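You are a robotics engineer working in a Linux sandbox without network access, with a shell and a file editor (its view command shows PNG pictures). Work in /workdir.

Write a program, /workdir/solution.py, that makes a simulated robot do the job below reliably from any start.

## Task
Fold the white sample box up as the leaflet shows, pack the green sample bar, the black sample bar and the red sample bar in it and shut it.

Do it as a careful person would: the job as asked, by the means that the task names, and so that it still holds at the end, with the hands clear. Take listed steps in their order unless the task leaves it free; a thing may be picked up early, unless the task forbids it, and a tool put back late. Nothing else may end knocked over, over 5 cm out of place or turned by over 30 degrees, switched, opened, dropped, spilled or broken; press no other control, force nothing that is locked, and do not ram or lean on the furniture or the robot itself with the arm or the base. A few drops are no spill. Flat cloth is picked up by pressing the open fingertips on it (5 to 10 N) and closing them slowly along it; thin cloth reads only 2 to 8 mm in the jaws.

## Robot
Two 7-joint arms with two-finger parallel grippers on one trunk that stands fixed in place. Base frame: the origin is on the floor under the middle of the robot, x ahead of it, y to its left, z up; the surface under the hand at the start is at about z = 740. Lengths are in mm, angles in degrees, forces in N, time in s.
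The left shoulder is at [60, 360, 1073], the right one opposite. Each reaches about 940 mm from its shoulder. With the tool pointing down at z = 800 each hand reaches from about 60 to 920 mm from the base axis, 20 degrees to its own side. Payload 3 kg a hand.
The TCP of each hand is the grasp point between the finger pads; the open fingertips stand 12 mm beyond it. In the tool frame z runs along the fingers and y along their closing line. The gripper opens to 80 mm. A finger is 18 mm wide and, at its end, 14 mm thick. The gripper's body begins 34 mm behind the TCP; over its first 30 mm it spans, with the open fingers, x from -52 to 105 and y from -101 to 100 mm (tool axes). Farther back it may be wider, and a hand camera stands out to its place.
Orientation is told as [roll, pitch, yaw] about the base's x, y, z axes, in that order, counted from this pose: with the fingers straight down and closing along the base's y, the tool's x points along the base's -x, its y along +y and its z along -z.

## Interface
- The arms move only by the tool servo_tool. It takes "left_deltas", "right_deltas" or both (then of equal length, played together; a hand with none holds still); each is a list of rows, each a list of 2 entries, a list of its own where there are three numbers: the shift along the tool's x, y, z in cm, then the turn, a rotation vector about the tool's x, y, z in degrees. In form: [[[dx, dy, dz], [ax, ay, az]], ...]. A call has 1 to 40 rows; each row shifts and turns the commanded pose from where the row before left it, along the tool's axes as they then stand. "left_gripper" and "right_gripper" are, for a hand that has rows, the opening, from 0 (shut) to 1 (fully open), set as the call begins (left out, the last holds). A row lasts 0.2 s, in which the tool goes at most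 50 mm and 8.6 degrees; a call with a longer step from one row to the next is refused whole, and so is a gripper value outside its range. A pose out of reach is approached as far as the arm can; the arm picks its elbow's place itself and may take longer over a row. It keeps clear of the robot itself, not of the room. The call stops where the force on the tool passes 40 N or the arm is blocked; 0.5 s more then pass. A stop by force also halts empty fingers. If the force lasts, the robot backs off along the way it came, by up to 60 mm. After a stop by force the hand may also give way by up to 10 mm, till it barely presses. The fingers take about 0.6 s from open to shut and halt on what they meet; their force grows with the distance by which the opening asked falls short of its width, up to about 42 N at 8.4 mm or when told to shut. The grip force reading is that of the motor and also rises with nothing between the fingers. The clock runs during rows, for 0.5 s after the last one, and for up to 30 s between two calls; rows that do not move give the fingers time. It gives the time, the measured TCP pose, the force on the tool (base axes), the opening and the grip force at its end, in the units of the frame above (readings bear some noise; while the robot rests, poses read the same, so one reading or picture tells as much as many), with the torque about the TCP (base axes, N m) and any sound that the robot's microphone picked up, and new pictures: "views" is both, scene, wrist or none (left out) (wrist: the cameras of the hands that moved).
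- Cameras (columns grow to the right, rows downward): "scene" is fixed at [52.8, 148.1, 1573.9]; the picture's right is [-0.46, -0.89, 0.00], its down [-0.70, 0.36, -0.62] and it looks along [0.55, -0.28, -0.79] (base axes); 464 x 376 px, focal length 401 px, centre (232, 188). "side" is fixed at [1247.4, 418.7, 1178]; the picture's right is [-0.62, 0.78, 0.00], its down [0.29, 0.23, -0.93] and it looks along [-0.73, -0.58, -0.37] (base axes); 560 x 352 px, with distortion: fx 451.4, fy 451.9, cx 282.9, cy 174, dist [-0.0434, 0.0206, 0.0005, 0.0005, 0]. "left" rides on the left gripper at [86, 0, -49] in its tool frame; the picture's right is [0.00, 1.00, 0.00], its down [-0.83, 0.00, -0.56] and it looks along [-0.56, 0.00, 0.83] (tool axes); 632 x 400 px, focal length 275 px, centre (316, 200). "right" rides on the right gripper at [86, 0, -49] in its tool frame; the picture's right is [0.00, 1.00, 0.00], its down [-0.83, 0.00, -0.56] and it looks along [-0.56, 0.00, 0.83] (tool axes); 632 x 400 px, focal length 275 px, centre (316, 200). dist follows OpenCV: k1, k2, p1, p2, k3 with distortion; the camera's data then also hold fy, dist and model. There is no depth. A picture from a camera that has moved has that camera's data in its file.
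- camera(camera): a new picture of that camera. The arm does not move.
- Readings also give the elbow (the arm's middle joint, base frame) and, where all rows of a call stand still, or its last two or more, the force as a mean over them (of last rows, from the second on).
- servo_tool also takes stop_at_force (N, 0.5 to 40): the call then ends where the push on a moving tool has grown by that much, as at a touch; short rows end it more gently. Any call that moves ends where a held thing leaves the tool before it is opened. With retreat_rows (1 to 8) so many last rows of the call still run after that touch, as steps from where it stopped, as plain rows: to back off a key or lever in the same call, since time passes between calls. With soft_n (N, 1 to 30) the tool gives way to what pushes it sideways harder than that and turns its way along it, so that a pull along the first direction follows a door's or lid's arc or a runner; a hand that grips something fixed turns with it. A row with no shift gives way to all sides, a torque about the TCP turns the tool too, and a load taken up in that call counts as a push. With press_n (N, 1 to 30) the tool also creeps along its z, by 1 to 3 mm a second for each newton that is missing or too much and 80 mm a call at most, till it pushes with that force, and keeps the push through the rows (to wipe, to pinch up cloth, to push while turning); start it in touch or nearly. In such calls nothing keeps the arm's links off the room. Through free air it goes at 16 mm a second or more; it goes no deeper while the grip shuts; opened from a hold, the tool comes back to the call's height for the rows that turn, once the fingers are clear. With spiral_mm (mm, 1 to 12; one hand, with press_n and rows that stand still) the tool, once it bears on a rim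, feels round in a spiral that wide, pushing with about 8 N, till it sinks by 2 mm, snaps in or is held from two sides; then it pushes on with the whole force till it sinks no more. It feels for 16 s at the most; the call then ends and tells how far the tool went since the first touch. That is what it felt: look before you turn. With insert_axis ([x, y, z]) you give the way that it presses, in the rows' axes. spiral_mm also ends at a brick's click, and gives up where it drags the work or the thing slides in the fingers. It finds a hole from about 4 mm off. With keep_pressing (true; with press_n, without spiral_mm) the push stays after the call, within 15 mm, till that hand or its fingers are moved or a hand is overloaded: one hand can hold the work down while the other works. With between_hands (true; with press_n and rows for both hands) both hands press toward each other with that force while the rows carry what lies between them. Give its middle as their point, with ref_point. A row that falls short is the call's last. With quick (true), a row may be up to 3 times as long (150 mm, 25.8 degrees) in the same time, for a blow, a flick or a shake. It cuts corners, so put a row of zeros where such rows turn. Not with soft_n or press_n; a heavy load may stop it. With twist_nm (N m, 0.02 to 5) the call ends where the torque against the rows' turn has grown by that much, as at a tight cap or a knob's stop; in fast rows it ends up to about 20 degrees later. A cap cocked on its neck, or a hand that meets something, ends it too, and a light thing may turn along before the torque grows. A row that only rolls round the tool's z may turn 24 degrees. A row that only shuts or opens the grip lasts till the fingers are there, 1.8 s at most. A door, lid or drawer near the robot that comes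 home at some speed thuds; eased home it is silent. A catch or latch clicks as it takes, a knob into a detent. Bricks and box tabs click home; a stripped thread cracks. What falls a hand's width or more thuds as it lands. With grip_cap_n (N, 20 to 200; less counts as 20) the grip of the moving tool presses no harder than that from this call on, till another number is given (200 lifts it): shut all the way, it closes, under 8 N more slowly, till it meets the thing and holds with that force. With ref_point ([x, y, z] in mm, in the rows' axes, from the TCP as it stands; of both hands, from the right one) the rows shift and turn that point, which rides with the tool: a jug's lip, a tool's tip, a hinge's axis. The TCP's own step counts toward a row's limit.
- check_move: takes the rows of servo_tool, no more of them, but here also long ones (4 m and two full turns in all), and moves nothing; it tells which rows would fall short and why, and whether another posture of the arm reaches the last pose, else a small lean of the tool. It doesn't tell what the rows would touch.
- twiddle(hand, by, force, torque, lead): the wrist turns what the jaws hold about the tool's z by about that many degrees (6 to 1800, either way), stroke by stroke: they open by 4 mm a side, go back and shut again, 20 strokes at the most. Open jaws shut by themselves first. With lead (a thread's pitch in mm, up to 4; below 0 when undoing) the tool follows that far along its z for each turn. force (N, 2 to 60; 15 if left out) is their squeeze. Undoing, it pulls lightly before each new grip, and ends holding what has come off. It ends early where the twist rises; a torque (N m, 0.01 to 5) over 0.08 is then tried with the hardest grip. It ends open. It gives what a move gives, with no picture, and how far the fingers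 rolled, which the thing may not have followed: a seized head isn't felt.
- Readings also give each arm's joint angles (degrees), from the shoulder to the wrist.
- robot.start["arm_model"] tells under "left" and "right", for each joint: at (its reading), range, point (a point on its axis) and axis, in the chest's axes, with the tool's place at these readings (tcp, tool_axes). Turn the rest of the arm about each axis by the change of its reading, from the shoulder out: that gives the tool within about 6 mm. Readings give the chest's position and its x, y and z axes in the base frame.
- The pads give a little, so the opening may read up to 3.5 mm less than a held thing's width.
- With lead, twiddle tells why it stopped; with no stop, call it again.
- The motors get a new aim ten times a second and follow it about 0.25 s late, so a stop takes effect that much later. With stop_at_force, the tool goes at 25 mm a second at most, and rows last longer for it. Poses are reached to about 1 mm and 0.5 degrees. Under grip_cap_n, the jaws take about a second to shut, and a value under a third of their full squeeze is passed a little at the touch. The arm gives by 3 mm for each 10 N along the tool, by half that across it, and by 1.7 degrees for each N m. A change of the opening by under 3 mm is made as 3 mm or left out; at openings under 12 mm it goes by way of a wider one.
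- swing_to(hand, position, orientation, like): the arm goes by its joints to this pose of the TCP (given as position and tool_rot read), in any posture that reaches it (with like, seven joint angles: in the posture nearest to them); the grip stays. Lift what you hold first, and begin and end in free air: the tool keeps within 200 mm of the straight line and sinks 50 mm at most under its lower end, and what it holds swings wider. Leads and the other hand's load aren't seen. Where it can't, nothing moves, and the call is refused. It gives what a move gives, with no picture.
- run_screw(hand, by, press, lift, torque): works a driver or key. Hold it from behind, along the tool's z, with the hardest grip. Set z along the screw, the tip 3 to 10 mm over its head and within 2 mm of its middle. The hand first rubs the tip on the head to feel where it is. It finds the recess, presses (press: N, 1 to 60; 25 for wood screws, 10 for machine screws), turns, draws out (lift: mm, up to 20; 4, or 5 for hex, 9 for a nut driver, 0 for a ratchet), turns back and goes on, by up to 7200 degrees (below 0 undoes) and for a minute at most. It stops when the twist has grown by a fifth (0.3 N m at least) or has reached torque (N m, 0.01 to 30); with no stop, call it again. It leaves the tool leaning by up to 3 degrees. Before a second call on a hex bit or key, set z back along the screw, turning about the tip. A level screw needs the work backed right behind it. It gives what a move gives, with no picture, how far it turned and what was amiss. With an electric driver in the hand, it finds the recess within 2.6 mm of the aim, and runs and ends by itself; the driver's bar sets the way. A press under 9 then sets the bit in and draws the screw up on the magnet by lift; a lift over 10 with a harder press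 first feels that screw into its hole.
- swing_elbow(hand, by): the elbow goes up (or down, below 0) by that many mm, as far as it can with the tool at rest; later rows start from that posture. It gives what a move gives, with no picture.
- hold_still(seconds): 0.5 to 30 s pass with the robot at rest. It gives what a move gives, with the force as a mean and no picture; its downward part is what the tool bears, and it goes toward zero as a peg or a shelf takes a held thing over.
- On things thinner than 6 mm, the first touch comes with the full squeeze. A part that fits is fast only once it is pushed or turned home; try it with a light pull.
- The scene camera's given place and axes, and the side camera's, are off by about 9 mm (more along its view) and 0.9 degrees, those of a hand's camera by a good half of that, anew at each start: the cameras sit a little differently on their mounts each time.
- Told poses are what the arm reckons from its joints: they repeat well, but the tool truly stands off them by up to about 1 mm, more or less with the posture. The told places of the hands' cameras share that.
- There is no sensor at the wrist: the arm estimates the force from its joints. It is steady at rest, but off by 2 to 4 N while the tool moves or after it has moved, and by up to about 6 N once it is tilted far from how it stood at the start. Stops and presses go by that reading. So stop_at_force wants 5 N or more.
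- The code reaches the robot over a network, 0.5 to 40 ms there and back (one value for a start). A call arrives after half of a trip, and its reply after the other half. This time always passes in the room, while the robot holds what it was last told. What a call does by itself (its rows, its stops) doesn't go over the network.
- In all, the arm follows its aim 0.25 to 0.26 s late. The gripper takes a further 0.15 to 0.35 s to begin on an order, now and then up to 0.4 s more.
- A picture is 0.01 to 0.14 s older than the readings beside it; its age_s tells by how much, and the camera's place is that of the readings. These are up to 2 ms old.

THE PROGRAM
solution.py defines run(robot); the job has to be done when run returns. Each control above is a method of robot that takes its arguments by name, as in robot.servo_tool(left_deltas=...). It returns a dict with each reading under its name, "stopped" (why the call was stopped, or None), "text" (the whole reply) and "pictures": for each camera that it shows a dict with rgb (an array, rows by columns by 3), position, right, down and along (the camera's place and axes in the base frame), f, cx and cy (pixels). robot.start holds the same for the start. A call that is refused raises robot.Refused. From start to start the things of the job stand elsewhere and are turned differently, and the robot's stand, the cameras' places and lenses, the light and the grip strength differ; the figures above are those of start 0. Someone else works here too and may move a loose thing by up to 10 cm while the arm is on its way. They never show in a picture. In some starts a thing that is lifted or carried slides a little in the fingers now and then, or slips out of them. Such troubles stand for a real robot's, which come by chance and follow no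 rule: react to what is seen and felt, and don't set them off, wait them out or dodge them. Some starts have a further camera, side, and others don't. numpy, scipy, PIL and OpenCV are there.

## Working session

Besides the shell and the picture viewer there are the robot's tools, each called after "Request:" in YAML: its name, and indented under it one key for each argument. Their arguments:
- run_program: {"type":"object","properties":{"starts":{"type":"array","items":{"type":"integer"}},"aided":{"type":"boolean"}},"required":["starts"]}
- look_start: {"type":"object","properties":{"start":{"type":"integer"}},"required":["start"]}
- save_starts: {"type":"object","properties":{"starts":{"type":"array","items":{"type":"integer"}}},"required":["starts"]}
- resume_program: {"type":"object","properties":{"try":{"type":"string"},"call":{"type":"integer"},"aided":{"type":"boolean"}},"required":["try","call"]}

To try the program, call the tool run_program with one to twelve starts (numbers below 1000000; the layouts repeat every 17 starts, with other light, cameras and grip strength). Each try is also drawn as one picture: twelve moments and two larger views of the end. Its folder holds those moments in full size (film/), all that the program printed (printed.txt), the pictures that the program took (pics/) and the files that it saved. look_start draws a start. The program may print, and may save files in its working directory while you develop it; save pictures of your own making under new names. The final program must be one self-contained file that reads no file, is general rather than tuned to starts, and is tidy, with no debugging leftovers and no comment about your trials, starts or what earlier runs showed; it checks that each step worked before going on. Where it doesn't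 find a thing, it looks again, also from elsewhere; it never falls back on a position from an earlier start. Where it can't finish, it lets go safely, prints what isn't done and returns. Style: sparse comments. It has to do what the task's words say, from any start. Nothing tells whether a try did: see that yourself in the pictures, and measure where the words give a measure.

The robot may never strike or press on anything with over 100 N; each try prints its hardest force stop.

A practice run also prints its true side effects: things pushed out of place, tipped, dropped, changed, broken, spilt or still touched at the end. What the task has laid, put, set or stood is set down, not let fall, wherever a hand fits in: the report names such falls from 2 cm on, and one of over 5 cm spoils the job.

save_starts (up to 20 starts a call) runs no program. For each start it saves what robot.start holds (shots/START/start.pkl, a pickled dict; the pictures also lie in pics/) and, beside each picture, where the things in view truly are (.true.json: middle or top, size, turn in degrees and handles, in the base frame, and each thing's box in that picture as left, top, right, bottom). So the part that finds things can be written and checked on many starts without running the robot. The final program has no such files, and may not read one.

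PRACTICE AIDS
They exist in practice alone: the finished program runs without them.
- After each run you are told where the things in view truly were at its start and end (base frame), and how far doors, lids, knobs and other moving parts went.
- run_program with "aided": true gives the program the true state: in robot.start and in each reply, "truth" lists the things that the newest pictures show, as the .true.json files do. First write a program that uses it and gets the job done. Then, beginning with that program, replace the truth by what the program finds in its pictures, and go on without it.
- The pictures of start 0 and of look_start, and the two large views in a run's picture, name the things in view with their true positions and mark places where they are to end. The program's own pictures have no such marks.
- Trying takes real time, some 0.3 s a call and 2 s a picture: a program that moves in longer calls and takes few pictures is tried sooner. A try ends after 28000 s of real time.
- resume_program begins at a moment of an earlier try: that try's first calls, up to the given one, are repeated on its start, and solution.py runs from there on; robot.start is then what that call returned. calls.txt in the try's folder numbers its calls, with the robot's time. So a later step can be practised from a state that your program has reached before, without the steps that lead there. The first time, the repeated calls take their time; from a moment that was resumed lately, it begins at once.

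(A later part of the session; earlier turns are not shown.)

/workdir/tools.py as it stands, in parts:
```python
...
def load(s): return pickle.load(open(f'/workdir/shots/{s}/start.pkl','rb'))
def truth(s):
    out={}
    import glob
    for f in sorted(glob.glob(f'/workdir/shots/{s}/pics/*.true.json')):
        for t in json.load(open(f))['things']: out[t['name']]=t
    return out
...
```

```bash
cd /workdir && cat lib.py
```

```text
import numpy as np, cv2, pickle
from scipy.spatial.transform import Rotation as Rot
np.set_printoptions(precision=1,suppress=True,linewidth=200)
R0=np.diag([-1.,1,-1])
L,Rt='left','right'
def rx(a): return Rot.from_euler('x',a,degrees=True).as_matrix()
def ry(a): return Rot.from_euler('y',a,degrees=True).as_matrix()
def rz(a): return Rot.from_euler('z',a,degrees=True).as_matrix()
def rpy(r): return Rot.from_euler('xyz',r,degrees=True).as_matrix()@R0
def torpy(R): return Rot.from_matrix(R@R0).as_euler('xyz',degrees=True)
def vec(*a): return np.array(a,float)
class Bot:
    def __init__(s,robot):
        s.r=robot; s.last=robot.start; s.truth={}; s.n=0
        s.take(robot.start)
        s.cmd={h:s.meas(h) for h in (L,Rt)}
    def mark(s,name):
        pickle.dump((s.cmd,s.o,s.B,s.truth,s.n),open(name+'.pkl','wb')); print('MARK',name,'call',s.n)
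    def resume(s,run,name):
        import glob
        s.cmd,s.o,s.B,s.truth,s.n=pickle.load(open(glob.glob(f'/workdir/runs/{run:03d}_*/{name}.pkl')[0],'rb'))
    def take(s,r):
        if 'left_position' in r: s.last=r
        for t in r.get('truth',[]) or []: s.truth[t['name'].replace('white sample box ','')]=t
        s.fresh=[t['name'].replace('white sample box ','') for t in r.get('truth',[]) or []]
        return r
    def meas(s,h): return np.array(s.last[h+'_position']),rpy(s.last[h+'_tool_rot'])
    def force(s,h): return np.array(s.last[h+'_ft_force'])
    def call(s,paths,grip=None,**k):
        a=dict(k)
        for h,path in paths.items():
            p,R=s.cmd[h]; rows=[]
            for q,Q in path:
                rows.append([list(map(float,R.T@(q-p)/10)),list(map(float,Rot.from_matrix(R.T@Q).as_rotvec(degrees=True)))]); p,R=q,Q
            a[h+'_deltas']=rows; s.cmd[h]=(p,R)
        for h,g in (grip or {}).items(): a[h+'_gripper']=g/80
        s.n+=1
        r=s.take(s.r.servo_tool(**a))
        if r['stopped']:
            for h in (L,Rt): s.cmd[h]=s.meas(h)
        elif 'out of reach' in r['text']:
            for h in paths: s.cmd[h]=s.meas(h)
        for l in r['text'].split('\n'):
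            if ('allow' not in l and ':' not in l[:26]) or any(w in l for w in ('reach','sound','stopped','hear','click')): print('   !',s.n,l[:160])
        return r
    def dense(s,h,way,v=40,w=7.5):
        p,R=s.cmd[h]; out=[]
        for q,Q in way:
            rv=Rot.from_matrix(R.T@Q).as_rotvec()
            n=int(max(np.ceil(np.linalg.norm(q-p)/v),np.ceil(np.degrees(np.linalg.norm(rv))/w),1))
            out+=[(p+(q-p)*i/n,R@Rot.from_rotvec(rv*i/n).as_matrix()) for i in range(1,n+1)]; p,R=q,Q
        return out
    def go(s,h,way,v=40,g=None,still=0,**k):
        if isinstance(way,tuple): way=[way]
        path=s.dense(h,way,v); path+=[path[-1]]*still
        for i in range(0,len(path),40):
            r=s.call({h:path[i:i+40]},grip=None if g is None else {h:g},**k)
            if r['stopped'] or 'out of reach' in r['text']: break
        return r
    def both(s,ways,v=40,g=None,still=0,**k):
        paths={h:s.dense(h,[w] if isinstance(w,tuple) else w,v) for h,w in ways.items()}
        n=max(map(len,paths.values()))+still
        paths={h:p+[p[-1]]*(n-len(p)) for h,p in paths.items()}
        for i in range(0,n,40):
            r=s.call({h:p[i:i+40] for h,p in paths.items()},grip=g,**k)
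            if r['stopped'] or 'out of reach' in r['text']: break
        return r
    def state(s,**k): pass
    def swivel(s,h):
        p,R=s.meas(h); d=(p-R[:,2]*210)[:2]-vec(60,360 if h==L else -360); e=vec(*s.last[h+'_elbow'][:2])-vec(60,360 if h==L else -360)
        return (d[0]*e[1]-d[1]*e[0])/np.linalg.norm(d)
    def elbows(s,lim=50):
        for h in (L,Rt):
            if abs(s.swivel(h))>lim:
                a=s.swivel(h); t=s.last['time']; s.n+=1; r=s.take(s.r.swing_elbow(hand=h,by=250))
                s.quiet or print('elbow',h,round(a),round(s.swivel(h)),round(s.last['time']-t,1),s.last[h+'_joint angles'],(s.meas(h)[0]-s.cmd[h][0]).round(1)); s.cmd[h]=s.meas(h)
    def lean_in(s,h,d,force,first,limit=22):
        "advance along d until the push reaches force"
        f0=s.force(h); p,R=s.cmd[h]; t=first
        while True:
            r=s.go(h,(p+d*t,R),v=5,still=2); f=(f0-s.force(h))@d
            if r['stopped']: raise SystemExit
            if f>force-2.5 or t>limit: return t,f
            t+=2.5 if f<4 else np.clip((force-f)/3,1,4)
    def wait(s,t): s.n+=1; s.take(s.r.hold_still(seconds=t))
    def check(s,h,way,v=40):
        p,R=s.meas(h); rows=[]
        for q,Q in way:
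            rows.append([list(map(float,R.T@(q-p)/10)),list(map(float,Rot.from_matrix(R.T@Q).as_rotvec(degrees=True)))]); p,R=q,Q
        return s.r.check_move(**{h+'_deltas':rows})
    def frame(s):
        t=s.truth['white sample box']; s.o=vec(*t['centre'][:2],740); yaw=t['yaw']-90
        for k in ('lid','back wall'):
            if k in s.fresh and abs(s.truth['back wall']['now'])<3:
                d=s.o-vec(*s.truth[k]['centre']); yaw=(yaw+np.degrees(np.arctan2(d[1],d[0])))/2; break
        s.B=rz(yaw)
    def P(s,p,R=np.eye(3),at=(0,0,12)):
        "pose in box frame that puts tool point `at` on p"
        Q=s.B@R@R0
        return s.o+s.B@vec(*p)-Q@vec(*at),Q
    def tip(s,h,at=(0,0,12)):
        p,R=s.meas(h); return s.B.T@(p+R@vec(*at)-s.o)
    quiet=False
    def ang(s,cam='scene'):
        s.take(s.r.camera(camera=cam)); s.n+=1
        if s.quiet: return
        t=s.truth['white sample box']
        sh=lambda k:''.join(w[0] for w in k.split()) if k!='lid' else 'lid'
        print('     ',t['centre'],t['yaw'],t['tilt'],' '.join(f"{sh(k)}={s.truth[k]['now']:.0f}" for k in sorted(s.fresh) if abs(s.truth[k].get('now',0))>.7))
    def log(s,tag=''):
        if s.quiet: return
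        print(s.n,tag,*[f"{h[0].upper()}{s.tip(h)} F{(s.B.T@s.force(h)).round().astype(int)} g{s.last[h+'_grip_width']:.0f} e{s.swivel(h):.0f}" for h in (L,Rt)])
def look(cam,d,up):
    d=np.array(d,float);d/=np.linalg.norm(d)
    dn=np.array(up,float); dn-=d*(dn@d); dn/=np.linalg.norm(dn)
    r=np.cross(dn,d)
    C=np.array([[0,1,0],[-.829,0,-.559],[-.559,0,.829]]).T
    R=np.stack([r,dn,d],1)@C.T
    R=Rot.from_matrix(R).as_matrix()
    return np.array(cam)-R@[86,0,-49],R

H={1:L,-1:Rt}
def cs(a): return np.cos(np.radians(a)),np.sin(np.radians(a))
def along(h,lean=0): return rx(-h*lean)@rz(-90*h)
def park(b,h,R=None,u=0): return b.P((u,h*150,130),along(h) if R is None else R)
def up(b,h,z=100):
    p,R=b.cmd[H[h]]; return vec(p[0],p[1],740+z+12),R
def hold(b,h,u,v,lean=12,depth=9):
    R=along(h,lean); z=3+9*cs(lean)[1]
    b.go(H[h],[b.P((u,v,100),R),b.P((u,v,z+10),R)],g=0)
    b.go(H[h],b.P((u,v,z-depth),R),v=6)
def drag(b,goal,yaw):
    spots={1:(40,55),-1:(-170,-55)}
    b.both({H[h]:[b.P((*spots[h],100),along(h,10)),b.P((*spots[h],12),along(h,10))] for h in H},g={L:0,Rt:0})
    b.both({H[h]:b.P((*spots[h],-1),along(h,10)) for h in H},v=5); b.log('pressed')
    o0=b.o.copy(); y0=np.degrees(np.arctan2(b.B[1,0],b.B[0,0])); o1=vec(*goal,740)
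    n=int(max(np.linalg.norm(o1-o0)/12,abs(yaw-y0)/3))+1
    paths={L:[],Rt:[]}
    for t in np.linspace(0,1,n+1)[1:]:
        b.o=o0+(o1-o0)*t; b.B=rz(y0+(yaw-y0)*t)
        for h in H: paths[H[h]].append(b.P((*spots[h],-1),along(h,10)))
    b.call(paths); b.log('dragged')
    b.both({H[h]:[up(b,h),park(b,h)] for h in H})
def side(b,s):
    at=(0,-14*s,12); W=H[s]
    def C(th,r): c,n=cs(th); return b.P((35,s*(96+r*c),1.5+r*n-2*max(0,c)),np.eye(3),at)
    b.go(W,b.P((35,s*160,100)),g=0)
    hold(b,-s,-35,-s*35); b.log('hold')
    b.go(W,[b.P((35,s*147,10),at=at),C(0,50)])
    b.go(W,C(0,33.5),v=5,still=1); b.log('push')
    b.go(W,[C(t,33) for t in np.linspace(0,136,28)[1:]],still=12); b.log('bent'); b.wait(3)
    b.go(W,[C(t,33) for t in np.linspace(136,70,8)]+[C(50,55),b.P((35,s*150,100))])
def ear_pose(b,s,f,a,z=27,w=86,d=None):
    d=d or (41 if f>0 else 37)
    Wf=rx(-s*(90-w)); yaw=-s*f*a+(0 if f>0 else -180*s)
    c,n=cs(a); p=vec(f*74,s*96.5,1.5)+Wf@vec(f*c*d,-s*n*d,z)
    return b.P(p,Wf@rz(yaw))
def ear(b,s,f,top):
    W=H[s]; C=lambda *a,**k:ear_pose(b,s,f,*a,**k)
    b.go(W,[C(0,55,77)],g=26)
    r=b.go(W,C(0,w=77),stop_at_force=12)
    if r['stopped']: raise SystemExit
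    b.go(W,C(0),g=6,still=4)
    for a0,a1 in ((5,top),):
        r=b.go(W,[C(a) for a in np.arange(a0,a1+1,5)],stop_at_force=15); b.log('ear')
        if r['stopped']: break
    b.wait(5)
    b.go(W,[C(a) for a in np.arange(a1-7,80,-7)]+[C(85,90)],g=14)
    b.state(**{'rl'[s<0]+'fb'[f<0]+'e':90})
def press(b,h,u,v,R,depth=9):
    z=3-min((R@R0@vec(x,y,0))[2] for x in (-7,7) for y in (-13,13))
    b.go(H[h],[b.P((u,v,100),R),b.P((u,v,z+5),R)],g=0,v=22)
    print('hold',b.lean_in(H[h],vec(0,0,-1),depth*2,10))
def FW(b,u,z,lam=0,g=0,pt='A',v=15):
    return b.P((u,v,z),ry(lam)@along(1),(0,{'A':-g/2-14,'B':-g/2,'C':g/2}[pt],12))
def ears(b):
    for s,f in ((1,-1),(-1,-1),(1,1),(-1,1)):
        u=150 if f<0 else -200
        RH=rz(s*20)@along(-s,12) if f<0 else along(-s,8)
        b.both({H[s]:ear_pose(b,s,f,0,110),H[-s]:b.P((u,-s*60,110),RH)})
        press(b,-s,u,-s*20,RH,depth=6)
        ear(b,s,f,145)
        b.both({H[h]:[up(b,h),park(b,h)] for h in H}); b.ang('side'); b.frame()
def front(b):
    F=lambda *a,**k:FW(b,*a,**k); RH=rz(-42)@ry(-12)@along(-1,17)
    b.both({L:F(185,90),Rt:b.P((-42,-30,110),RH)},g={L:0,Rt:0})
    press(b,-1,-42,-13,RH,11); b.log('hold')
    b.go(L,[F(176,10),F(175,-.5)])
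    b.go(L,F(158.5,-.5),v=5,still=1); b.log('push')
    arc=lambda t,r=82:(76.5+r*cs(t)[0],1.5+r*cs(t)[1]-2*cs(t)[0])
    for t0,t1 in ((2,20),(23,44),(47,71)):
        b.go(L,[F(*arc(t,82-max(0,t-25)*.2)) for t in np.arange(t0,t1+1,3 if t0>2 else 2)]); b.log('lift'); b.ang('side')
    g=38
    b.go(L,F(86,70,5,g),g=g,still=3); b.log(); b.ang('side')
    for w in ((65,70,15),(50,66,22),(38,59,25),(31,54,25)):
        r=b.go(L,F(*w,g),stop_at_force=25); b.log(str(w)); b.ang('side')
        if r['stopped']: raise SystemExit
    b.mark('d')
def turn_path(b,hinge,head,spin,ln,top,r0=None):
    "head: yaw of the outward direction; the hand starts with its closing line across the crease"
    out=rz(head)@vec(1,0,0); Z=vec(0,0,1); hinge=vec(*hinge,1.5); r=ln-10
    y0=head-90+(0 if spin<0 else 180); y0=(y0+180)%360-180
    Y=lambda t:Rot.from_rotvec(np.cross(Z,out)*t,degrees=True).as_matrix()
    def edge(th,r=r,z=0):
        c,n=cs(th); return b.P(hinge+out*(r*c+14)+Z*(r*n-2*c+z),rz(y0))
    def spun(t): return b.P(hinge+out*(2+14*cs(t)[0]+8*cs(t)[1])+Z*(r-4),Y(t/9)@rz(y0+spin*t))
    def over(th):
        c,n=cs(th); return b.P(hinge+(r-2)*(out*c+Z*n)+9*(out*n-Z*c),Y(10)@rz(y0+spin*90),(0,0,3))
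    return edge,[edge(t,np.interp(t,(25,60),(r0 or r,r))) for t in range(5,86,5)]+[spun(t) for t in range(0,91,15)]+[over(t) for t in range(95,top+1,5)],over
FL={'flap':((-262,15),180,1,36),1:((-205,92),90,-1,35.5),-1:((-205,-92),-90,1,35.5)}
def turn(b,key,top):
    w=1 if key=='flap' else key; W=H[w]; h=-w
    u,v,yaw,roll,lean=(-170,-42,47,13,21) if key=='flap' else (-167,-43,38,-12,19)
    RH=rz(-h*yaw)@ry(-roll)@along(h,lean); ln=FL[key][3]
    edge,path,over=turn_path(b,*FL[key],top)
    b.both({W:edge(0,ln+10,90),H[h]:b.P((u,-h*(v-20),100),RH)},g={L:0,Rt:0})
    press(b,h,u,-h*v,RH,11)
    b.go(W,[edge(0,ln+7,8),edge(0,ln+7,4),edge(0,ln+6)],v=22)
    t,f=b.lean_in(W,-b.B@rz(FL[key][1])@vec(1,0,0),14,7); b.log(f'push {t:.1f} {f:.1f}')
    edge,path,over=turn_path(b,*FL[key],top,ln+6-t)
    r=b.go(W,path[:17]); b.log('up'); b.ang('side')
    if r['stopped']: raise SystemExit
    r=b.go(W,path[17:],still=5); b.log('over'); b.ang('side'); top>120 and b.wait(4)
    p,R=over(90)
    b.go(W,[over(t) for t in range(top-15,89,-15)]+[(p+vec(0,0,80),R)])
    b.both({H[k]:[up(b,k),park(b,k,u=-120)] for k in H}); b.elbows(); b.ang('side'); b.frame()
def pinch(b,h,v=0,lean=0,z=12):
    R=along(h,lean)
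    b.go(H[h],[b.P((73.3,v,100),R),b.P((73.3,v,60),R)],g=34,v=25)
    r=b.go(H[h],b.P((73.3,v,z),R),stop_at_force=12)
    if r['stopped']: raise SystemExit
    b.go(H[h],b.P((73.3,v,z),R),g=0,still=5); b.log('pinch')
    return lambda dz=0:b.P((73.3,v,z+dz),R)
def shift(b,h,pose,goal,yaw):
    b.o=vec(*goal,740); b.B=rz(yaw); b.go(H[h],pose(),v=10,still=1)
def unpinch(b,h,pose):
    b.go(H[h],pose(),g=34,still=3); b.go(H[h],pose(90),g=34,v=25)
def lidpt(a,c,r=143.5,n=0):
    "point r along the lid and n outside it, for back wall angle a and lid hinge angle c"
    return (-76.5-43.5*cs(a)[0]-r*cs(a+c)[0]-n*cs(a+c)[1],1.5+43.5*cs(a)[1]+r*cs(a+c)[1]-n*cs(a+c)[0])
def lid_pose(b,a,c,r,lam,v=45,lean=0,n=1.5):
    u,z=lidpt(a,c,r,n); return b.P((u,v,z),rx(-lean)@ry(lam)@along(1),(0,14,12))
def tuck(b,s,top=158):
    W=H[s]
    def C(e,z=40,back=0):
        c,n=cs(e); return b.P((-74-34*c-1.5*n-back,s*(96.5-34*n+1.5*c-9),z),along(s,13),(0,14*s,-4))
    b.go(W,[C(80,105,8),C(80,40,8)],g=0,v=20)
    r=b.go(W,[C(e) for e in range(80,top+1,6)],still=2); b.log('tuck'); b.ang('side'); b.wait(4)
    b.go(W,[C(e) for e in range(top-12,85,-12)]+[C(85,40,4),C(85,115,4)])
def W_(p,R,at=(0,0,12)): Q=R@R0; return vec(p[0],p[1],740+p[2])-Q@vec(*at),Q
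def bar(b,name):
    b.ang('side'); name+' sample bar' in b.fresh or b.ang('scene'); t=b.truth[name+' sample bar']; return vec(*t['centre'][:2]),t['yaw']
def fetch(b,h,c):
    sh=vec(60,360*h); d=c-sh; az=np.degrees(np.arctan2(d[1],d[0]))
    def T(x,z):
        tilt=np.clip((np.linalg.norm(vec(x,c[1])-sh)-755)/2.8,0,42)
        return W_((x,c[1],z+9),rz(az)@ry(-tilt)@rz(180),(0,0,3))
    x1=60+np.sqrt(768**2-(c[1]+360)**2)
    b.go(H[h],[T(x1,170),T(c[0]-4,50),T(c[0]-4,23)],g=0,v=25)
    b.go(H[h],T(c[0]-4,10),v=2,stop_at_force=6); b.log('touch'); b.go(H[h],(b.cmd[H[h]][0]-vec(0,0,2),b.cmd[H[h]][1]),still=2); z=b.cmd[H[h]][0][2]+b.cmd[H[h]][1][2,2]*3-749; b.log(f'on bar {z:.1f}')
    b.go(H[h],[T(x,z) for x in np.linspace(c[0]-4,x1-4,int((c[0]-x1)/8)+2)],still=1); b.log('fetched')
    b.go(H[h],T(x1-4,170 if h>0 else 90),v=25)
def pack(b,name,v):
    c,yaw=bar(b,name); h=-1; W=H[h]
    if np.linalg.norm(c-vec(60,360*h))>782: k=1 if c[1]>0 else -1; fetch(b,k,c); k>0 and b.go(L,rest(b,1)); c,yaw=bar(b,name); print(c,yaw)
    psi=-h*(20+(-h*(yaw-90)-20)%180); G=lambda z:W_((*c,z),rz(psi))
    b.go(W,[G(90),G(35)],g=62,v=25); r=b.go(W,G(4),stop_at_force=12)
    f0=b.force(W); b.go(W,G(4),g=0,still=5); b.log('grip')
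    b.go(W,G(62),v=20); b.wait(1); print('weight',b.force(W)-f0)
    D=lambda z,v=v:b.P((-3,v,z),rz(90-90*h))
    b.go(W,D(65),v=25)
    if v==0: pass
    b.go(W,D(22),v=15); r=b.go(W,D(6),stop_at_force=7); b.log('down')
    b.go(W,b.cmd[W],g=47,still=4); b.go(W,D(65),g=47,v=20)
    if v<0:
        b.go(W,D(65,0),g=0,still=3); b.go(W,D(30,0),v=15); b.go(W,D(8,0),stop_at_force=10); b.go(W,D(8,0),g=52,still=5); b.go(W,D(65,0),g=44,v=20)
    b.go(W,rest(b,h)); b.ang('scene'); print(b.B.T@(vec(*b.truth[name+' sample bar']['centre'])-b.o),b.truth[name+' sample bar']['yaw'])
def home(b,h,pose):
    p,R=pose; w=p-R[:,2]*207; az=np.degrees(np.arctan2(w[1]-360*h,w[0]-60)); x=R@vec(-1,0,0)
    like=[-h*az,25,0,115,0,45,(h*(np.degrees(np.arctan2(x[1],x[0]))-az)+225)%360-225]
    t=b.last['time']; q=b.last[H[h]+'_joint angles']; b.n+=1
    r=b.take(b.r.swing_to(hand=H[h],position=list(map(float,p)),orientation=list(map(float,torpy(R))),like=list(map(float,like))))
    b.cmd[H[h]]=b.meas(H[h]); b.quiet or print('home',q,'->',b.last[H[h]+'_joint angles'],round(b.last['time']-t,1),r['stopped'],(b.meas(H[h])[0]-p).round(1))
def behind(b,a,c,r,tilt=25,gap=0):
    "closed finger, camera backward, bearing on the lid's outside"
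    if a+c<90-tilt:
        k,n=cs(tilt); u,z=lidpt(a,c,143.5,1.5); u+=-(9+gap)*k+(143.5-r)*n; z-=(9+gap)*n+(143.5-r)*k
    else: u,z=lidpt(a,c,r,10.5+gap)
    return b.P((u,0,z),ry(-tilt),(0,0,3))
def level(b,u,z): return b.P((u,0,z),ry(-93),(0,0,3))
def sweep(b,*keys,step=9,show=True):
    for s0,s1 in zip(keys,keys[1:]):
        s0,s1=vec(*s0),vec(*s1); n=int(np.linalg.norm(behind(b,*s0)[0]-behind(b,*s1)[0])/step)+2
        r=b.go(L,[behind(b,*(s0+(s1-s0)*t)) for t in np.linspace(0,1,n)]); b.log(f'to {s1}'); b.state(bw=s1[0],lid=s1[1]); b.ang('side')
        if r['stopped']: raise SystemExit
def swing(b,h,pose,goal,yaw):
    o0=b.o.copy(); y0=np.degrees(np.arctan2(b.B[1,0],b.B[0,0])); o1=vec(*goal,740); way=[]
    for t in np.linspace(0,1,int(max(np.linalg.norm(o1-o0)/10,abs(yaw-y0)/3))+2)[1:]:
        b.o=o0+(o1-o0)*t; b.B=rz(y0+(yaw-y0)*t); way.append(pose())
    b.go(H[h],way,still=2)
def rest(b,h): return W_((620,b.o[1]+(290 if h>0 else -220),200),rz(-90*h))
def pack2(b,name,v):
    h=-1; W=H[h]
    for attempt in range(3):
        c,yaw=bar(b,name)
        if np.linalg.norm(c-vec(60,360*h))>782: k=1 if c[1]>0 else -1; fetch(b,k,c); k>0 and b.go(L,rest(b,1)); c,yaw=bar(b,name); print(c,yaw)
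        psi=20+(yaw-110)%180; G=lambda z:W_((*c,z),rz(psi))
        b.go(W,[G(90),G(35)],g=62,v=25); r=b.go(W,G(4),stop_at_force=12)
        b.go(W,G(4),g=0,still=5); b.log('grip')
        D=lambda z,v=v:b.P((-3,v,z),rz(180))
        r=b.go(W,[G(58),D(58),D(22)],v=20); b.log('carried')
        if r['stopped']: print(r['stopped']); b.go(W,[up(b,h),rest(b,h)],g=62); continue
        r=b.go(W,D(6),stop_at_force=7); b.log('down')
        b.go(W,b.cmd[W],g=47,still=4); b.go(W,D(65),g=47,v=20); break
    if v<0:
        b.go(W,D(65,0),g=0,still=3); b.go(W,D(30,0),v=15); b.go(W,D(8,0),stop_at_force=10); b.go(W,D(8,0),g=52,still=5); b.go(W,D(65,0),g=44,v=20)
    b.go(W,rest(b,h)); b.ang('scene'); print(b.B.T@(vec(*b.truth[name+' sample bar']['centre'])-b.o),b.truth[name+' sample bar']['yaw'])
def tucks(b):
    pose=pinch(b,1,55,20,18); tuck(b,-1); unpinch(b,1,pose)
    b.both({H[k]:[up(b,k),park(b,k,u=-120)] for k in H}); b.elbows(); b.ang('side'); b.frame()
    pose=pinch(b,-1,-55,20,18); tuck(b,1); b.state(rbe=90,lbe=90)
    b.go(L,rest(b,1)); home(b,1,rest(b,1)); unpinch(b,-1,pose)
def backwall(b):
    pose=pinch(b,-1,0,0,14); swing(b,-1,pose,(520,-5),-90)
    b.go(L,[level(b,-320,100),level(b,-300,-28),level(b,-238,-28)],g=0,v=25)
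    sweep(b,(0,0,118,93,17),(0,0,118,93,0),(14,6,118,93,0),(45,8,119,93,0),(88,8,121,88,0)); b.wait(4)
    sweep(b,(88,8,121,88,0),(44,0,120,93,5),(44,0,120,93,40),step=18)
    b.go(L,[level(b,-300,150),rest(b,1)],v=20); b.state(bw=50); home(b,1,rest(b,1))
    swing(b,-1,pose,(545,-5),0); unpinch(b,-1,pose); b.go(Rt,rest(b,-1)); b.ang('side'); b.frame()
def onflap(b,t,phi,d,gap=0,tilt=35):
    u,z=lidpt(90,t-90,142.5); c,n=cs(t+phi)
    return b.P((u-d*c-(10.5+gap)*n,0,z+d*n-(10.5+gap)*c),ry(tilt)@rz(180),(0,0,3))

def onwing(b,s,a,c,v,r=105,d=7,lean=30,tau=0):
    u,z=lidpt(a,c,r,-d)
    return b.P((u,s*(v+9),z),ry(tau)@along(s,lean),(0,7*s,3))
def carry(b,*keys,step=8):
    for s0,s1 in zip(keys,keys[1:]):
        s0,s1=vec(*s0),vec(*s1); n=int(np.linalg.norm(onwing(b,1,*s0)[0]-onwing(b,1,*s1)[0])/step)+2
        r=b.call({H[s]:[onwing(b,s,*(s0+(s1-s0)*t)) for t in np.linspace(0,1,n)] for s in H}); b.state(bw=s1[0],lid=s1[1]); b.log(f'to {s1}'); b.ang('side')
        if r['stopped']: raise SystemExit
def show(b,c='side'): q=b.quiet; b.quiet=False; b.ang(c); b.quiet=q
```

```bash
cd /workdir && cat e.py; cat geo.py; cat arm.py; cat dry.py; cat tools.py
```

```text
def run(robot):
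    b=Bot(robot); b.resume(34,'m'); b.state(rs=88,ls=88,rfe=90,lfe=90,rbe=90,lbe=90,fw=90,wt=80,iw=100,lf=94,llw=49,rlw=49,bw=37); b.quiet=True
    for n,v in (('green',41),('black',-41),('red',0)): pack2(b,n,v)
    home(b,-1,rest(b,-1)); home(b,1,rest(b,1)); b.ang('side'); b.frame(); b.mark('o'); b.quiet=False
    a=29
    K=lambda s,v:onwing(b,s,a,0,v,105,7,38)
    b.both({H[s]:[(K(s,140)[0]+vec(0,0,100),K(s,140)[1]),K(s,140)] for s in H},g={L:0,Rt:0},v=20)
    carry(b,(a,0,140,105,7,38,0),(a,0,104,105,7,38,0),(60,3,104,105,7,35,0),(90,10,104,106,7,30,0))
    carry(b,(90,10,104,106,7,30,0),(90,10,96,106,7,30,0),(90,10,88.5,106,7,30,0),step=2); b.state(llw=90,rlw=90)
    carry(b,(90,10,88.5,106,7,30,0),(90,35,88.5,107,7,30,22),(90,50,88.5,107,7,30,30),(90,70,88.5,107,7,30,30)); b.mark('p')
    carry(b,(90,70,88.5,107,7,30,30),(90,70,110,107,7,30,30),step=4); b.wait(3); b.ang('side')
    b.both({H[s]:(b.cmd[H[s]][0]+vec(0,0,110),b.cmd[H[s]][1]) for s in H},v=20); b.go(Rt,rest(b,-1)); b.ang('side')
    c=b.truth['lid'].get('now',70); a=b.truth['back wall'].get('now',90)
    if c>50 and a>70:
        b.go(L,[b.P((20,100,190),ry(-10)),behind(b,a,c,115,15,30)],v=20)
        sweep(b,(a,c,115,15,30),(90,80,116,10,0),(90,90,118,5,0)); print(b.lean_in(L,vec(0,0,-1),10,2)); b.ang('side'); b.wait(6)
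        p,R=b.cmd[L]
        for dz in (16,100): b.go(L,(p+vec(0,0,dz),R),v=8); b.ang('side')
        b.wait(20); b.ang('side')
import numpy as np
from scipy.spatial.transform import Rotation as Rot
def boxes(g):
    h=g/2
    B={'body':[-22,22,-102,102,-112,-34],'block':[-52,-22,-17,17,-90,-46],'cam':[75,113,-15,15,-85,-45],'strut':[22,80,-6,6,-100,-65],
       'l7':[-45,45,-45,45,-250,-112],'nub':[-45,30,-92,-40,-160,-118]}
    for s in (1,-1):
        y=sorted((s*h,s*(h+14))); B['tip%d'%s]=[-9,9,*y,-6,12]
        y=sorted((s*(h+4),s*(h+20))); B['mid%d'%s]=[-10,10,*y,-14,-6]
        y=sorted((s*(h+8),s*(h+26))); B['shank%d'%s]=[-10.5,10.5,*y,-34,-14]
    return B
def pts(bx,st=7):
    ax=[np.linspace(bx[2*i],bx[2*i+1],max(2,int((bx[2*i+1]-bx[2*i])/st)+1)) for i in range(3)]
    G=np.stack(np.meshgrid(*ax,indexing='ij'),-1); m=np.zeros(G.shape[:3],bool)
    m[0]=m[-1]=True; m[:,0]=m[:,-1]=True; m[:,:,0]=m[:,:,-1]=True
    return G[m]
def sdf(P,bx):
    bx=np.array(bx,float); c=(bx[::2]+bx[1::2])/2; e=(bx[1::2]-bx[::2])/2
    q=np.abs(P-c)-e
_c={}
def cloud(g):
    g=round(g)
    if g not in _c: _c[g]={k:pts(v) for k,v in boxes(g).items()}
    return _c[g]
def handhand(a,ga,b,gb):
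    best=(999,'')
    if np.linalg.norm(a[0]-b[0])>450: return best
    Bb=boxes(gb)
    for k,P in cloud(ga).items():
        Q=((P@a[1].T+a[0])-b[0])@b[1]
        for j,bx in Bb.items():
            d=sdf(Q,bx).min()
            if d<best[0]: best=(round(d),k+'-'+j)
    return best
def R_(ax,a): return Rot.from_euler(ax,a,degrees=True).as_matrix()
def panels(A):
    "name -> (origin, rotation, local box); local x away from hinge, z = inside face normal"
    out={}; I=np.eye(3); g=lambda k:A.get(k,0)
    def child(o,R,at,heading,ang): return o+R@np.array(at,float),R@R_('z',heading)@R_('y',-ang)
    o=np.array([0,0,1.5]); out['base']=(o,I,[-76.5,76.5,-96.5,96.5,-1.5,1.5])
    for s,n in ((1,'r'),(-1,'l')):
        so,sR=child(o,I,(0,96.5*s,0),90*s,g(n+'s')); out[n+'s']=(so,sR,[0,43.5,-74,74,-1.5,1.5])
        for f,m,ln in ((1,'fe',55),(-1,'be',50)):
            eo,eR=child(so,sR,(22.5,-s*f*74,0),-s*f*90,g(n+m)); out[n+m]=(eo,eR,[0,ln,-19.5,19.5,-1.5,1.5])
    fo,fR=child(o,I,(76.5,0,0),0,g('fw')); out['fw']=(fo,fR,[0,43.5,-96.5,96.5,-1.5,1.5])
    to,tR=child(fo,fR,(43.5,0,0),0,g('wt')); out['wt']=(to,tR,[0,6.5,-94,94,-1.5,1.5])
    io,iR=child(to,tR,(6.5,0,0),0,g('iw')); out['iw']=(io,iR,[0,44,-93,93,-1.5,1.5])
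    bo,bR=child(o,I,(-76.5,0,0),180,g('bw')); out['bw']=(bo,bR,[0,43.5,-96.5,96.5,-1.5,1.5])
    lo,lR=child(bo,bR,(43.5,0,0),0,g('lid')); out['lid']=(lo,lR,[0,142,-92,92,-1.5,1.5])
    out['lf']=(*child(lo,lR,(142,0,0),0,g('lf')),[0,36,-85,85,-1.5,1.5])
    for s,n in ((1,'r'),(-1,'l')): out[n+'lw']=(*child(lo,lR,(70,-92*s,0),-90*s,g(n+'lw')),[0,35.5,-55,55,-1.5,1.5])
    return out
def handcard(p,R,g,A,foot=-275,skip=('tip','mid','shank')):
    best=(999,''); env=(999,'')
    Pn=panels(A)
    for k,P in cloud(g).items():
        Q=P@R.T+p
        d=((Q[:,1]-foot+Q[:,2]*.466)*.906)[Q[:,2]<275]
        if len(d) and d.min()<env[0]: env=(round(d.min()),k+'-leaflet')
        if k.startswith(skip): continue
        if Q[:,2].min()<env[0]: env=(round(Q[:,2].min()),k+'-table')
        for j,(o,Rp,bx) in Pn.items():
            d=sdf((Q-o)@Rp,bx).min()
            if d<best[0]: best=(round(d),k+'-'+j)
    return best,env
import numpy as np
from scipy.spatial.transform import Rotation as Rot
from scipy.optimize import least_squares
from tools import load
M=load(0)['arm_model']
def fk(h,q):
    m=M[h]; R=np.eye(3); t=np.zeros(3); P=[]
    for p,ax,at,a in zip(m['point'],m['axis'],m['at'],q):
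        p=np.array(p,float); P.append(R@p+t)
        Q=Rot.from_rotvec(np.array(ax)/np.linalg.norm(ax)*(a-at),degrees=True).as_matrix()
        t=t+R@(p-Q@p); R=R@Q
    return R@np.array(m['tcp'])+t+[0,0,1073],R@np.array(m['tool_axes']).T,np.array(P)+[0,0,1073]
def ik(h,p,R,q0=None,w=.02):
    lo,hi=np.array(M[h]['range']).T
    q0=np.array(M[h]['at'],float) if q0 is None else np.array(q0,float)
    def f(q):
        a,B,_=fk(h,q); return np.r_[a-p,Rot.from_matrix(B.T@R).as_rotvec()*200,q[2]*w]
    s=least_squares(f,np.clip(q0,lo+1.1,hi-1.1),bounds=(lo+1,hi-1)); return s.x,np.linalg.norm(s.fun[:6])
def segd(a,b,c,d):
    t=np.linspace(0,1,25)[:,None]; A=a+(b-a)*t; B=c+(d-c)*t
    return np.linalg.norm(A[:,None]-B[None],axis=2).min()
def links(h,q):
    p,R,P=fk(h,q)
    return {'upper':(P[1],P[3]),'fore':(P[3],P[4]),'wrist':(P[4],p-R[:,2]*207),'l7':(p-R[:,2]*250,p-R[:,2]*110)}
def armarm(ql,qr):
    A,B=links('left',ql),links('right',qr)
    return sorted((round(segd(*A[i],*B[j])),i,j) for i in A for j in B)[:3]

def nominal(h,p,R):
    k=1 if h=='left' else -1; w=p-R[:,2]*207; az=np.degrees(np.arctan2(w[1]-360*k,w[0]-60))
    x=R@np.array([-1.,0,0]); yaw=np.degrees(np.arctan2(x[1],x[0])); j7=(-k*az+k*yaw+225)%360-225
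    return ik(h,p,R,[-k*az,35,0,105,0,45,max(j7,-205)])
"kinematic dry run of solution.py: prints clearances per call"
import sys,runpy,numpy as np,geo,pickle,arm
from tools import load,truth
m=runpy.run_path('solution.py'); Bot=m['Bot']; G=m['run'].__globals__
class Fake:
    def __init__(s): s.start=load(0); s.start['truth']=list(truth(0).values())
g={'left':0,'right':0}; A={}; Q={'left':[40,30,0,110,0,40,-50],'right':[40,30,0,110,0,40,-50]}
def call(s,paths,grip=None,**k):
    s.n+=1; g.update(grip or {}); n=len(next(iter(paths.values())))
    hh=(999,''); card={h:(999,'') for h in paths}; env=dict(card)
    aa=(999,); miss=0; j6=99
    for i in range(n):
        prev=dict(s.cmd)
        for h in paths: s.cmd[h]=paths[h][i]
        if all(prev[h] is s.cmd[h] for h in paths): continue
        if i%3==0 or i==n-1:
            for h in Q: Q[h],e=arm.nominal(h,*s.cmd[h]); miss=max(miss,e); j6=min(j6,Q[h][5])
            aa=min(aa,[x for x in arm.armarm(Q['left'],Q['right'])][0])
        hh=min(hh,geo.handhand(s.cmd['left'],g['left'],s.cmd['right'],g['right']))
        for h in paths:
            p,R=s.cmd[h]; c,e=geo.handcard(s.B.T@(p-s.o),s.B.T@R,g[h],A,-2000); card[h]=min(card[h],c); env[h]=min(env[h],e)
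    for h in g: s.last[h+'_position']=s.cmd[h][0]; s.last[h+'_tool_rot']=m['torpy'](s.cmd[h][1])
    bad=[x for x in [hh,*card.values(),*env.values()] if x[0]<int(sys.argv[1] if len(sys.argv)>1 else 15)]
    if aa[0]<(200 if 'fore' in aa else 140): bad.append(aa)
    if miss>.5: bad.append(('REACH',round(miss),[Q[h].round().tolist() for h in paths]))
    if j6<15: bad.append(('j6',round(j6)))
    if bad: print(s.n,[ (h[0],s.tip(h).round().tolist()) for h in paths],bad)
    return {'stopped':None,'text':''}
Bot.call=call
Bot.ang=Bot.wait=lambda s,*a:setattr(s,'n',s.n+1)
Bot.elbows=lambda s:None
def li(s,h,d,f,first,limit=0):
    p,R=s.cmd[h]; s.go(h,(p+d*5,R)); return 12,0
Bot.lean_in=li
Bot.log=lambda s,t='':None
Bot.mark=lambda s,t:print('--',t)
Bot.state=lambda s,**k:A.update(k)
f0=Bot.frame
Bot.frame=lambda s:None if hasattr(s,'o') else f0(s)
G['home']=lambda b,h,p:b.cmd.update({G['H'][h]:p})
m['run'](Fake())
import pickle, numpy as np, cv2, json
from PIL import Image
def load(s): return pickle.load(open(f'/workdir/shots/{s}/start.pkl','rb'))
def truth(s):
    out={}
    import glob
    for f in sorted(glob.glob(f'/workdir/shots/{s}/pics/*.true.json')):
        for t in json.load(open(f))['things']: out[t['name']]=t
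    return out
def sheet(ims,cols,path,scale=1):
    h=max(i.shape[0] for i in ims); w=max(i.shape[1] for i in ims)
    rows=(len(ims)+cols-1)//cols
    S=np.zeros((rows*h,cols*w,3),np.uint8)
    for k,i in enumerate(ims):
        S[k//cols*h:k//cols*h+i.shape[0],k%cols*w:k%cols*w+i.shape[1]]=i
    if scale!=1: S=cv2.resize(S,None,fx=scale,fy=scale,interpolation=cv2.INTER_CUBIC if scale>1 else cv2.INTER_AREA)
    Image.fromarray(S).save(path)
def pic(path):
    c=json.load(open(path[:-4]+'.json')); c={k:(np.array(v) if isinstance(v,list) else v) for k,v in c.items()}
    c['rgb']=np.array(Image.open(path).convert('RGB')); return c
def proj(c,P):
    d=np.asarray(P,float)-c['position']; z=d@c['along']; x=d@c['right']/z; y=d@c['down']/z
    if 'dist' in c:
        k1,k2,p1,p2,k3=c['dist']; r=x*x+y*y; g=1+k1*r+k2*r*r+k3*r**3
        x,y=x*g+2*p1*x*y+p2*(r+2*x*x),y*g+p1*(r+2*y*y)+2*p2*x*y
    return np.stack([c['cx']+c['f']*x,c['cy']+c.get('fy',c['f'])*y],-1),z
def ortho(c,o,yaw,ur,vr,res,z):
    # image: up = +u, left = +v
    u=np.arange(ur[1],ur[0],-res); v=np.arange(vr[1],vr[0],-res)
    U,V=np.meshgrid(u,v,indexing='ij'); a=np.radians(yaw)
    P=np.stack([o[0]+U*np.cos(a)-V*np.sin(a),o[1]+U*np.sin(a)+V*np.cos(a),U*0+z],-1)
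    q,d=proj(c,P); q=(q-.5).astype(np.float32); q[d<0]=-10
    return cv2.remap(c['rgb'],q[...,0],q[...,1],cv2.INTER_CUBIC)
```

View /workdir/start0/pics/000_scene.png

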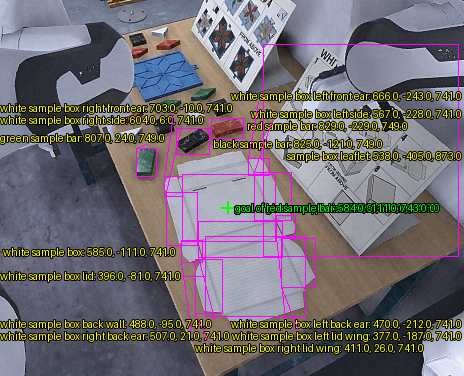

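```bash
cd /workdir && ls runs | tail -40 | tr '\n' ' '; ls runs/037_start0 | head -20; ls runs/001_*/pics | head -50; cat last.sh; python -c "
from tools import *
s=load(0); print(s.keys()); print({k:(v if k!='rgb' else v.shape) for k,v in s['pictures']['left'].items()}); print(s['text'][:1500])
for k,t in truth(0).items(): print(t)
"
```

```text
002_start0 003_start0 004_start0 005_start0 006_start0 007_start0 008_start0 009_start0 010_start0 011_start0 012_start0 013_start0 014_start0 015_start0 016_start0 017_start0 018_start0 019_start0 020_start0 021_start0 022_start0 023_start0 024_start0 025_start0 026_start0 027_start0 028_start0 029_start0 030_start0 031_start0 032_start0 033_start0 034_start0 035_start0 036_start0 037_start0 calls.txt
film
film.png
o.pkl
p.pkl
pics
printed.txt
solution.py
cat $(ls -d /workdir/runs/* | tail -1)/printed.txt
dict_keys(['stopped', 'text', 'time', 'left_position', 'left_tool_rot', 'left_ft_force', 'left_moment', 'left_grip_width', 'left_grip_force', 'left_joint angles', 'left_elbow', 'right_position', 'right_tool_rot', 'right_ft_force', 'right_moment', 'right_grip_width', 'right_grip_force', 'right_joint angles', 'right_elbow', 'chest position', 'chest axes', 'pictures', 'arm_model'])
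{'position': array([ 539.7,  155.2, 1102.8]), 'right': array([-0.0026,  1.    , -0.    ]), 'down': array([0.8273, 0.0022, 0.5618]), 'along': array([ 0.5618,  0.0015, -0.8273]), 'f': 275.3, 'cx': 316.0, 'cy': 200.0, 'age_s': 0.041, 'rgb': (400, 632, 3)}
time: 0.0
left_position: [625.7, 154.9, 1055.3]
left_tool_rot: [0.0, 0.0, 0.1]
left_ft_force: [0.0, 0.0, 0.0]
left_moment: [0.0, 0.0, 0.0]
left_grip_width: 80.0
left_grip_force: 0.1
left_joint angles: [17.0, 10.0, 3.1, 108.1, -0.6, 62.0, 20.4]
left_elbow: [189.1, 316.0, 1369.8]
right_position: [469.9, -303.5, 1053.8]
right_tool_rot: [0.0, 0.0, 0.1]
right_ft_force: [0.0, 0.0, 0.0]
right_moment: [0.0, 0.0, 0.0]
right_grip_width: 80.0
right_grip_force: 0.0
right_joint angles: [2.8, -22.2, 4.8, 144.5, 2.1, 57.7, 6.1]
right_elbow: [15.9, -355.0, 1396.9]
chest position: [0.1, 0.1, 1073.0]
chest axes: [[1.0, -0.0002, 0.0], [0.0002, 1.0, 0.0], [0.0, 0.0, 1.0]]
{'name': 'white sample box', 'centre': [585.0, -111.0, 741.0], 'size': [193.0, 153.0, 3.0], 'yaw': 81.0, 'tilt': 0, 'foot_top_z': [740.0, 743.0], 'box': [222, 197, 338, 253]}
{'name': 'green sample bar', 'centre': [807.0, 24.0, 749.0], 'size': [40.0, 85.0, 18.0], 'yaw': -118.0, 'tilt': 0, 'foot_top_z': [740.0, 758.0], 'box': [226, 276, 286, 311]}
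{'name': 'white sample box inside', 'top': [584.0, -111.0, 743.0], 'size': [166.0, 116.0], 'yaw': 81.0}
{'name': 'black sample bar', 'centre': [825.0, -121.0, 749.0], 'size': [40.0, 85.0, 18.0], 'yaw': -166.0, 'tilt': 0, 'foot_top_z': [740.0, 758.0], 'box': [158, 251, 214, 282]}
{'name': 'red sample bar', 'centre': [829.0, -229.0, 749.0], 'size': [40.0, 85.0, 18.0], 'yaw': -4.0, 'tilt': 0, 'foot_top_z': [740.0, 758.0], 'box': [125, 231, 169, 262]}
{'name': 'sample box leaflet', 'centre': [538.0, -405.0, 873.0], 'size': [420.0, 193.0, 265.0], 'yaw': -177.0, 'tilt': 0, 'foot_top_z': [740.0, 1005.0], 'box': [100, 66, 280, 223]}
{'name': 'white sample box left back ear', 'centre': [470.0, -212.0, 741.0], 'handles': [[454.0, -201.0, 741.0]], 'moves': 'turns', 'axis': [0.16, 0.99, 0.0], 'pivot': [494.0, -217.0, 741.0], 'now': 0.0, 'shut_open': [90.0, 0.0], 'box': [263, 188, 289, 198]}
{'name': 'white sample box left side', 'centre': [567.0, -228.0, 741.0], 'moves': 'turns', 'axis': [-0.99, 0.16, 0.0], 'pivot': [570.0, -206.0, 741.0], 'now': 0.0, 'shut_open': [90.0, 0.0], 'box': [211, 192, 274, 216]}
{'name': 'white sample box left lid wing', 'centre': [377.0, -187.0, 741.0], 'handles': [[366.0, -197.0, 741.0]], 'moves': 'turns', 'axis': [-0.99, 0.16, 0.0], 'pivot': [382.0, -172.0, 741.0], 'now': 0.0, 'shut_open': [90.0, 0.0], 'box': [290, 176, 327, 192]}
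{'name': 'white sample box right side', 'centre': [604.0, 6.0, 741.0], 'moves': 'turns', 'axis': [0.99, -0.16, 0.0], 'pivot': [600.0, -16.0, 741.0], 'now': 0.0, 'shut_open': [90.0, 0.0], 'box': [284, 226, 353, 262]}
{'name': 'white sample box right back ear', 'centre': [507.0, 21.0, 741.0], 'handles': [[489.0, 20.0, 741.0]], 'moves': 'turns', 'axis': [0.16, 0.99, 0.0], 'pivot': [532.0, 18.0, 741.0], 'now': 0.0, 'shut_open': [90.0, 0.0], 'box': [338, 220, 364, 234]}
{'name': 'white sample box right front ear', 'centre': [703.0, -10.0, 741.0], 'handles': [[723.0, -17.0, 741.0]], 'moves': 'turns', 'axis': [-0.16, -0.99, 0.0], 'pivot': [676.0, -5.0, 741.0], 'now': -0.0, 'shut_open': [90.0, 0.0], 'box': [261, 252, 299, 270]}
{'name': 'white sample box left front ear', 'centre': [666.0, -243.0, 741.0], 'handles': [[688.0, -238.0, 741.0]], 'moves': 'turns', 'axis': [-0.16, -0.99, 0.0], 'pivot': [639.0, -240.0, 741.0], 'now': -0.0, 'shut_open': [90.0, 0.0], 'box': [193, 210, 222, 225]}
{'name': 'white sample box back wall', 'centre': [488.0, -95.0, 741.0], 'moves': 'turns', 'axis': [0.16, 0.99, 0.0], 'pivot': [510.0, -99.0, 741.0], 'now': -0.0, 'shut_open': [90.0, 0.0], 'box': [275, 192, 351, 226]}
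{'name': 'white sample box lid', 'centre': [396.0, -81.0, 741.0], 'moves': 'turns', 'axis': [0.16, 0.99, 0.0], 'pivot': [467.0, -92.0, 741.0], 'now': 0.0, 'shut_open': [90.0, 0.0], 'box': [290, 178, 389, 219]}
{'name': 'white sample box right lid wing', 'centre': [411.0, 26.0, 741.0], 'handles': [[403.0, 39.0, 741.0]], 'moves': 'turns', 'axis': [0.99, -0.16, 0.0], 'pivot': [411.0, 10.0, 741.0], 'now': 0.0, 'shut_open': [90.0, 0.0], 'box': [352, 201, 396, 220]}ls: cannot access 'runs/001_*/pics': No such file or directory
```

```bash
cd /workdir && for r in 015 016 018 019 020; do echo "== $r"; sed -n '/^def run/,$p' runs/${r}_start0/solution.py | cut -c1-220; done
```

```text
== 015
def run(robot):
    b=Bot(robot); b.resume(14,'d'); b.state(rs=80,ls=80,rfe=90,lfe=90,rbe=80,lbe=80)
    F=lambda *a,**k:FW(b,*a,**k); RH=rz(-42)@ry(-12)@along(-1,17)
    def step(u,z,lam,g):
        r=b.go(L,F(u,z,lam,g,'C'),g=g,still=3,stop_at_force=25); b.log(str((u,z,lam,g))); b.ang('side')
        if r['stopped']: raise SystemExit
    step(79,35,35,44)
    step(78.5,35,25,40)
    step(78.5,33,15,36)
    b.go(Rt,[b.P((-45,-15,40),RH),b.P((-80,-120,120),RH)]); b.log('off'); b.ang('side')
    step(78.5,31,5,33)
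    step(78.5,27,0,28)
    step(78.5,20,0,22)
    step(78.5,15,0,16)
    step(78.5,13,0,10)
    step(78.5,13,0,6)
    b.go(L,F(73.5,13,0,0,'C'),g=30,still=3); b.ang('side')
    b.go(L,F(73.5,120,0,0,'C')); b.ang('side')
    b.mark('e')
== 016
def run(robot):
    b=Bot(robot); b.resume(14,'d'); b.state(rs=80,ls=80,rfe=90,lfe=90,rbe=80,lbe=80)
    F=lambda *a,**k:FW(b,*a,**k); RH=rz(-42)@ry(-12)@along(-1,17)
    def step(u,z,lam,g,gc=None,still=3,show=True):
        r=b.go(L,F(u,z,lam,g,'C'),g=gc or g,still=still,stop_at_force=25)
        if show: b.log(str((u,z,lam,g))+str(r['left_grip_force'])); b.ang('side')
        if r['stopped']: raise SystemExit
    step(79,35,35,44,show=0)
    b.go(Rt,[b.P((-50,-20,25),RH),b.P((-100,-120,110),RH)]); b.log('off'); b.ang('side')
    step(78.5,35,25,40,show=0)
    step(78.5,33,15,36,show=0)
    step(78.5,31,5,33,show=0)
    step(78.5,27,0,28,show=0)
    step(78.5,18,0,26)
    step(78.5,8,0,26)
    b.mark('e')
    step(78.5,8,0,22,16,8)
    step(78.5,8,6,19,10,8)
    step(78.5,8,12,16,6,8)
    step(78.5,8,0,11,4,8)
    b.go(L,F(73.5,10,0,0,'C'),g=50,still=3); b.ang('side')
    b.mark('f')
== 018
def run(robot):
    b=Bot(robot); b.resume(16,'f'); b.state(rs=88,ls=88,rfe=90,lfe=90,rbe=80,lbe=80,fw=90,wt=80,iw=100)
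    F=lambda *a,**k:FW(b,*a,**k)
    keys=set()
    def step(u,z,lam,g,still=6):
        r=b.go(L,F(u,z,lam,0,'C'),g=g,v=3,still=still)
        b.log(str((u,z,lam,g))+str(r.get('left_grip_force'))+' w'+str(r.get('left_grip_width'))); print({k:str(r[k])[:80] for k in set(r)-keys if k not in ('pictures','truth','text')} if keys else ''); keys.update(r); b.
    step(73.5,12,0,14)
    step(73.5,12,0,0)
    step(73.5,4,0,0)
    step(73.5,4,-6,0)
    step(73.5,0,-6,0)
    step(73.5,4,0,0)
    step(73.5,10,0,40)
    b.mark('g')
== 019
def run(robot):
    b=Bot(robot); b.resume(18,'g'); b.state(rs=88,ls=88,rfe=90,lfe=90,rbe=80,lbe=80,fw=90,wt=80,iw=100)
    F=lambda *a,**k:FW(b,*a,**k)
    keys=set()
    def step(u,z,lam,g,still=6,v=3):
        r=b.go(L,F(u,z,lam,0,'C'),g=g,v=v,still=still)
        b.log(str((u,z,lam,g))+str(r.get('left_grip_force'))+' w'+str(r.get('left_grip_width')))
        if keys and set(r)-keys: print(set(r)-keys)
        keys.update(r); b.ang('side')
    b.go(L,F(73.5,60,0,0,'C'))
    b.go(L,F(62,56,0,0,'C'),g=0,still=3)
    step(62,42,0,0)
    step(62,35,0,0)
    step(62,60,0,0,0,20)
    b.go(L,F(73.5,60,0,0,'C'),g=30,still=2)
    step(73.5,10,0,30,0,20)
    step(73.5,10,0,0)
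    step(73.5,8,-8,0)
    step(73.5,6,-15,0)
    step(73.5,10,-15,30)
    step(73.5,10,0,30)
    step(73.5,10,0,0)
    step(73.5,6,-10,0)
    step(73.5,10,-10,30)
    b.mark('g')
== 020
def run(robot):
    b=Bot(robot); b.resume(19,'g'); b.state(rs=88,ls=88,rfe=90,lfe=90,rbe=80,lbe=80,fw=90,wt=80,iw=100)
    F=lambda *a,**k:FW(b,*a,**k)
    b.go(L,F(73.5,18,0,0,'C')); b.go(L,F(73.5,18,0,0,'C'),g=5,still=4)
    b.o=vec(580,-27,740); b.B=np.eye(3)
    b.go(L,F(73.5,18,0,0,'C'),v=15); b.go(L,F(73.5,18,0,0,'C'),g=30,still=3); b.go(L,F(73.5,110,0,0,'C'))
    b.both({H[k]:park(b,k,u=-120) for k in H}); b.ang('side'); b.frame()
    b.mark('h')
    turn(b,'flap',165); b.state(lf=95); b.mark('i')
    turn(b,1,165); b.state(rlw=95)
    turn(b,-1,165); b.mark('j')
```

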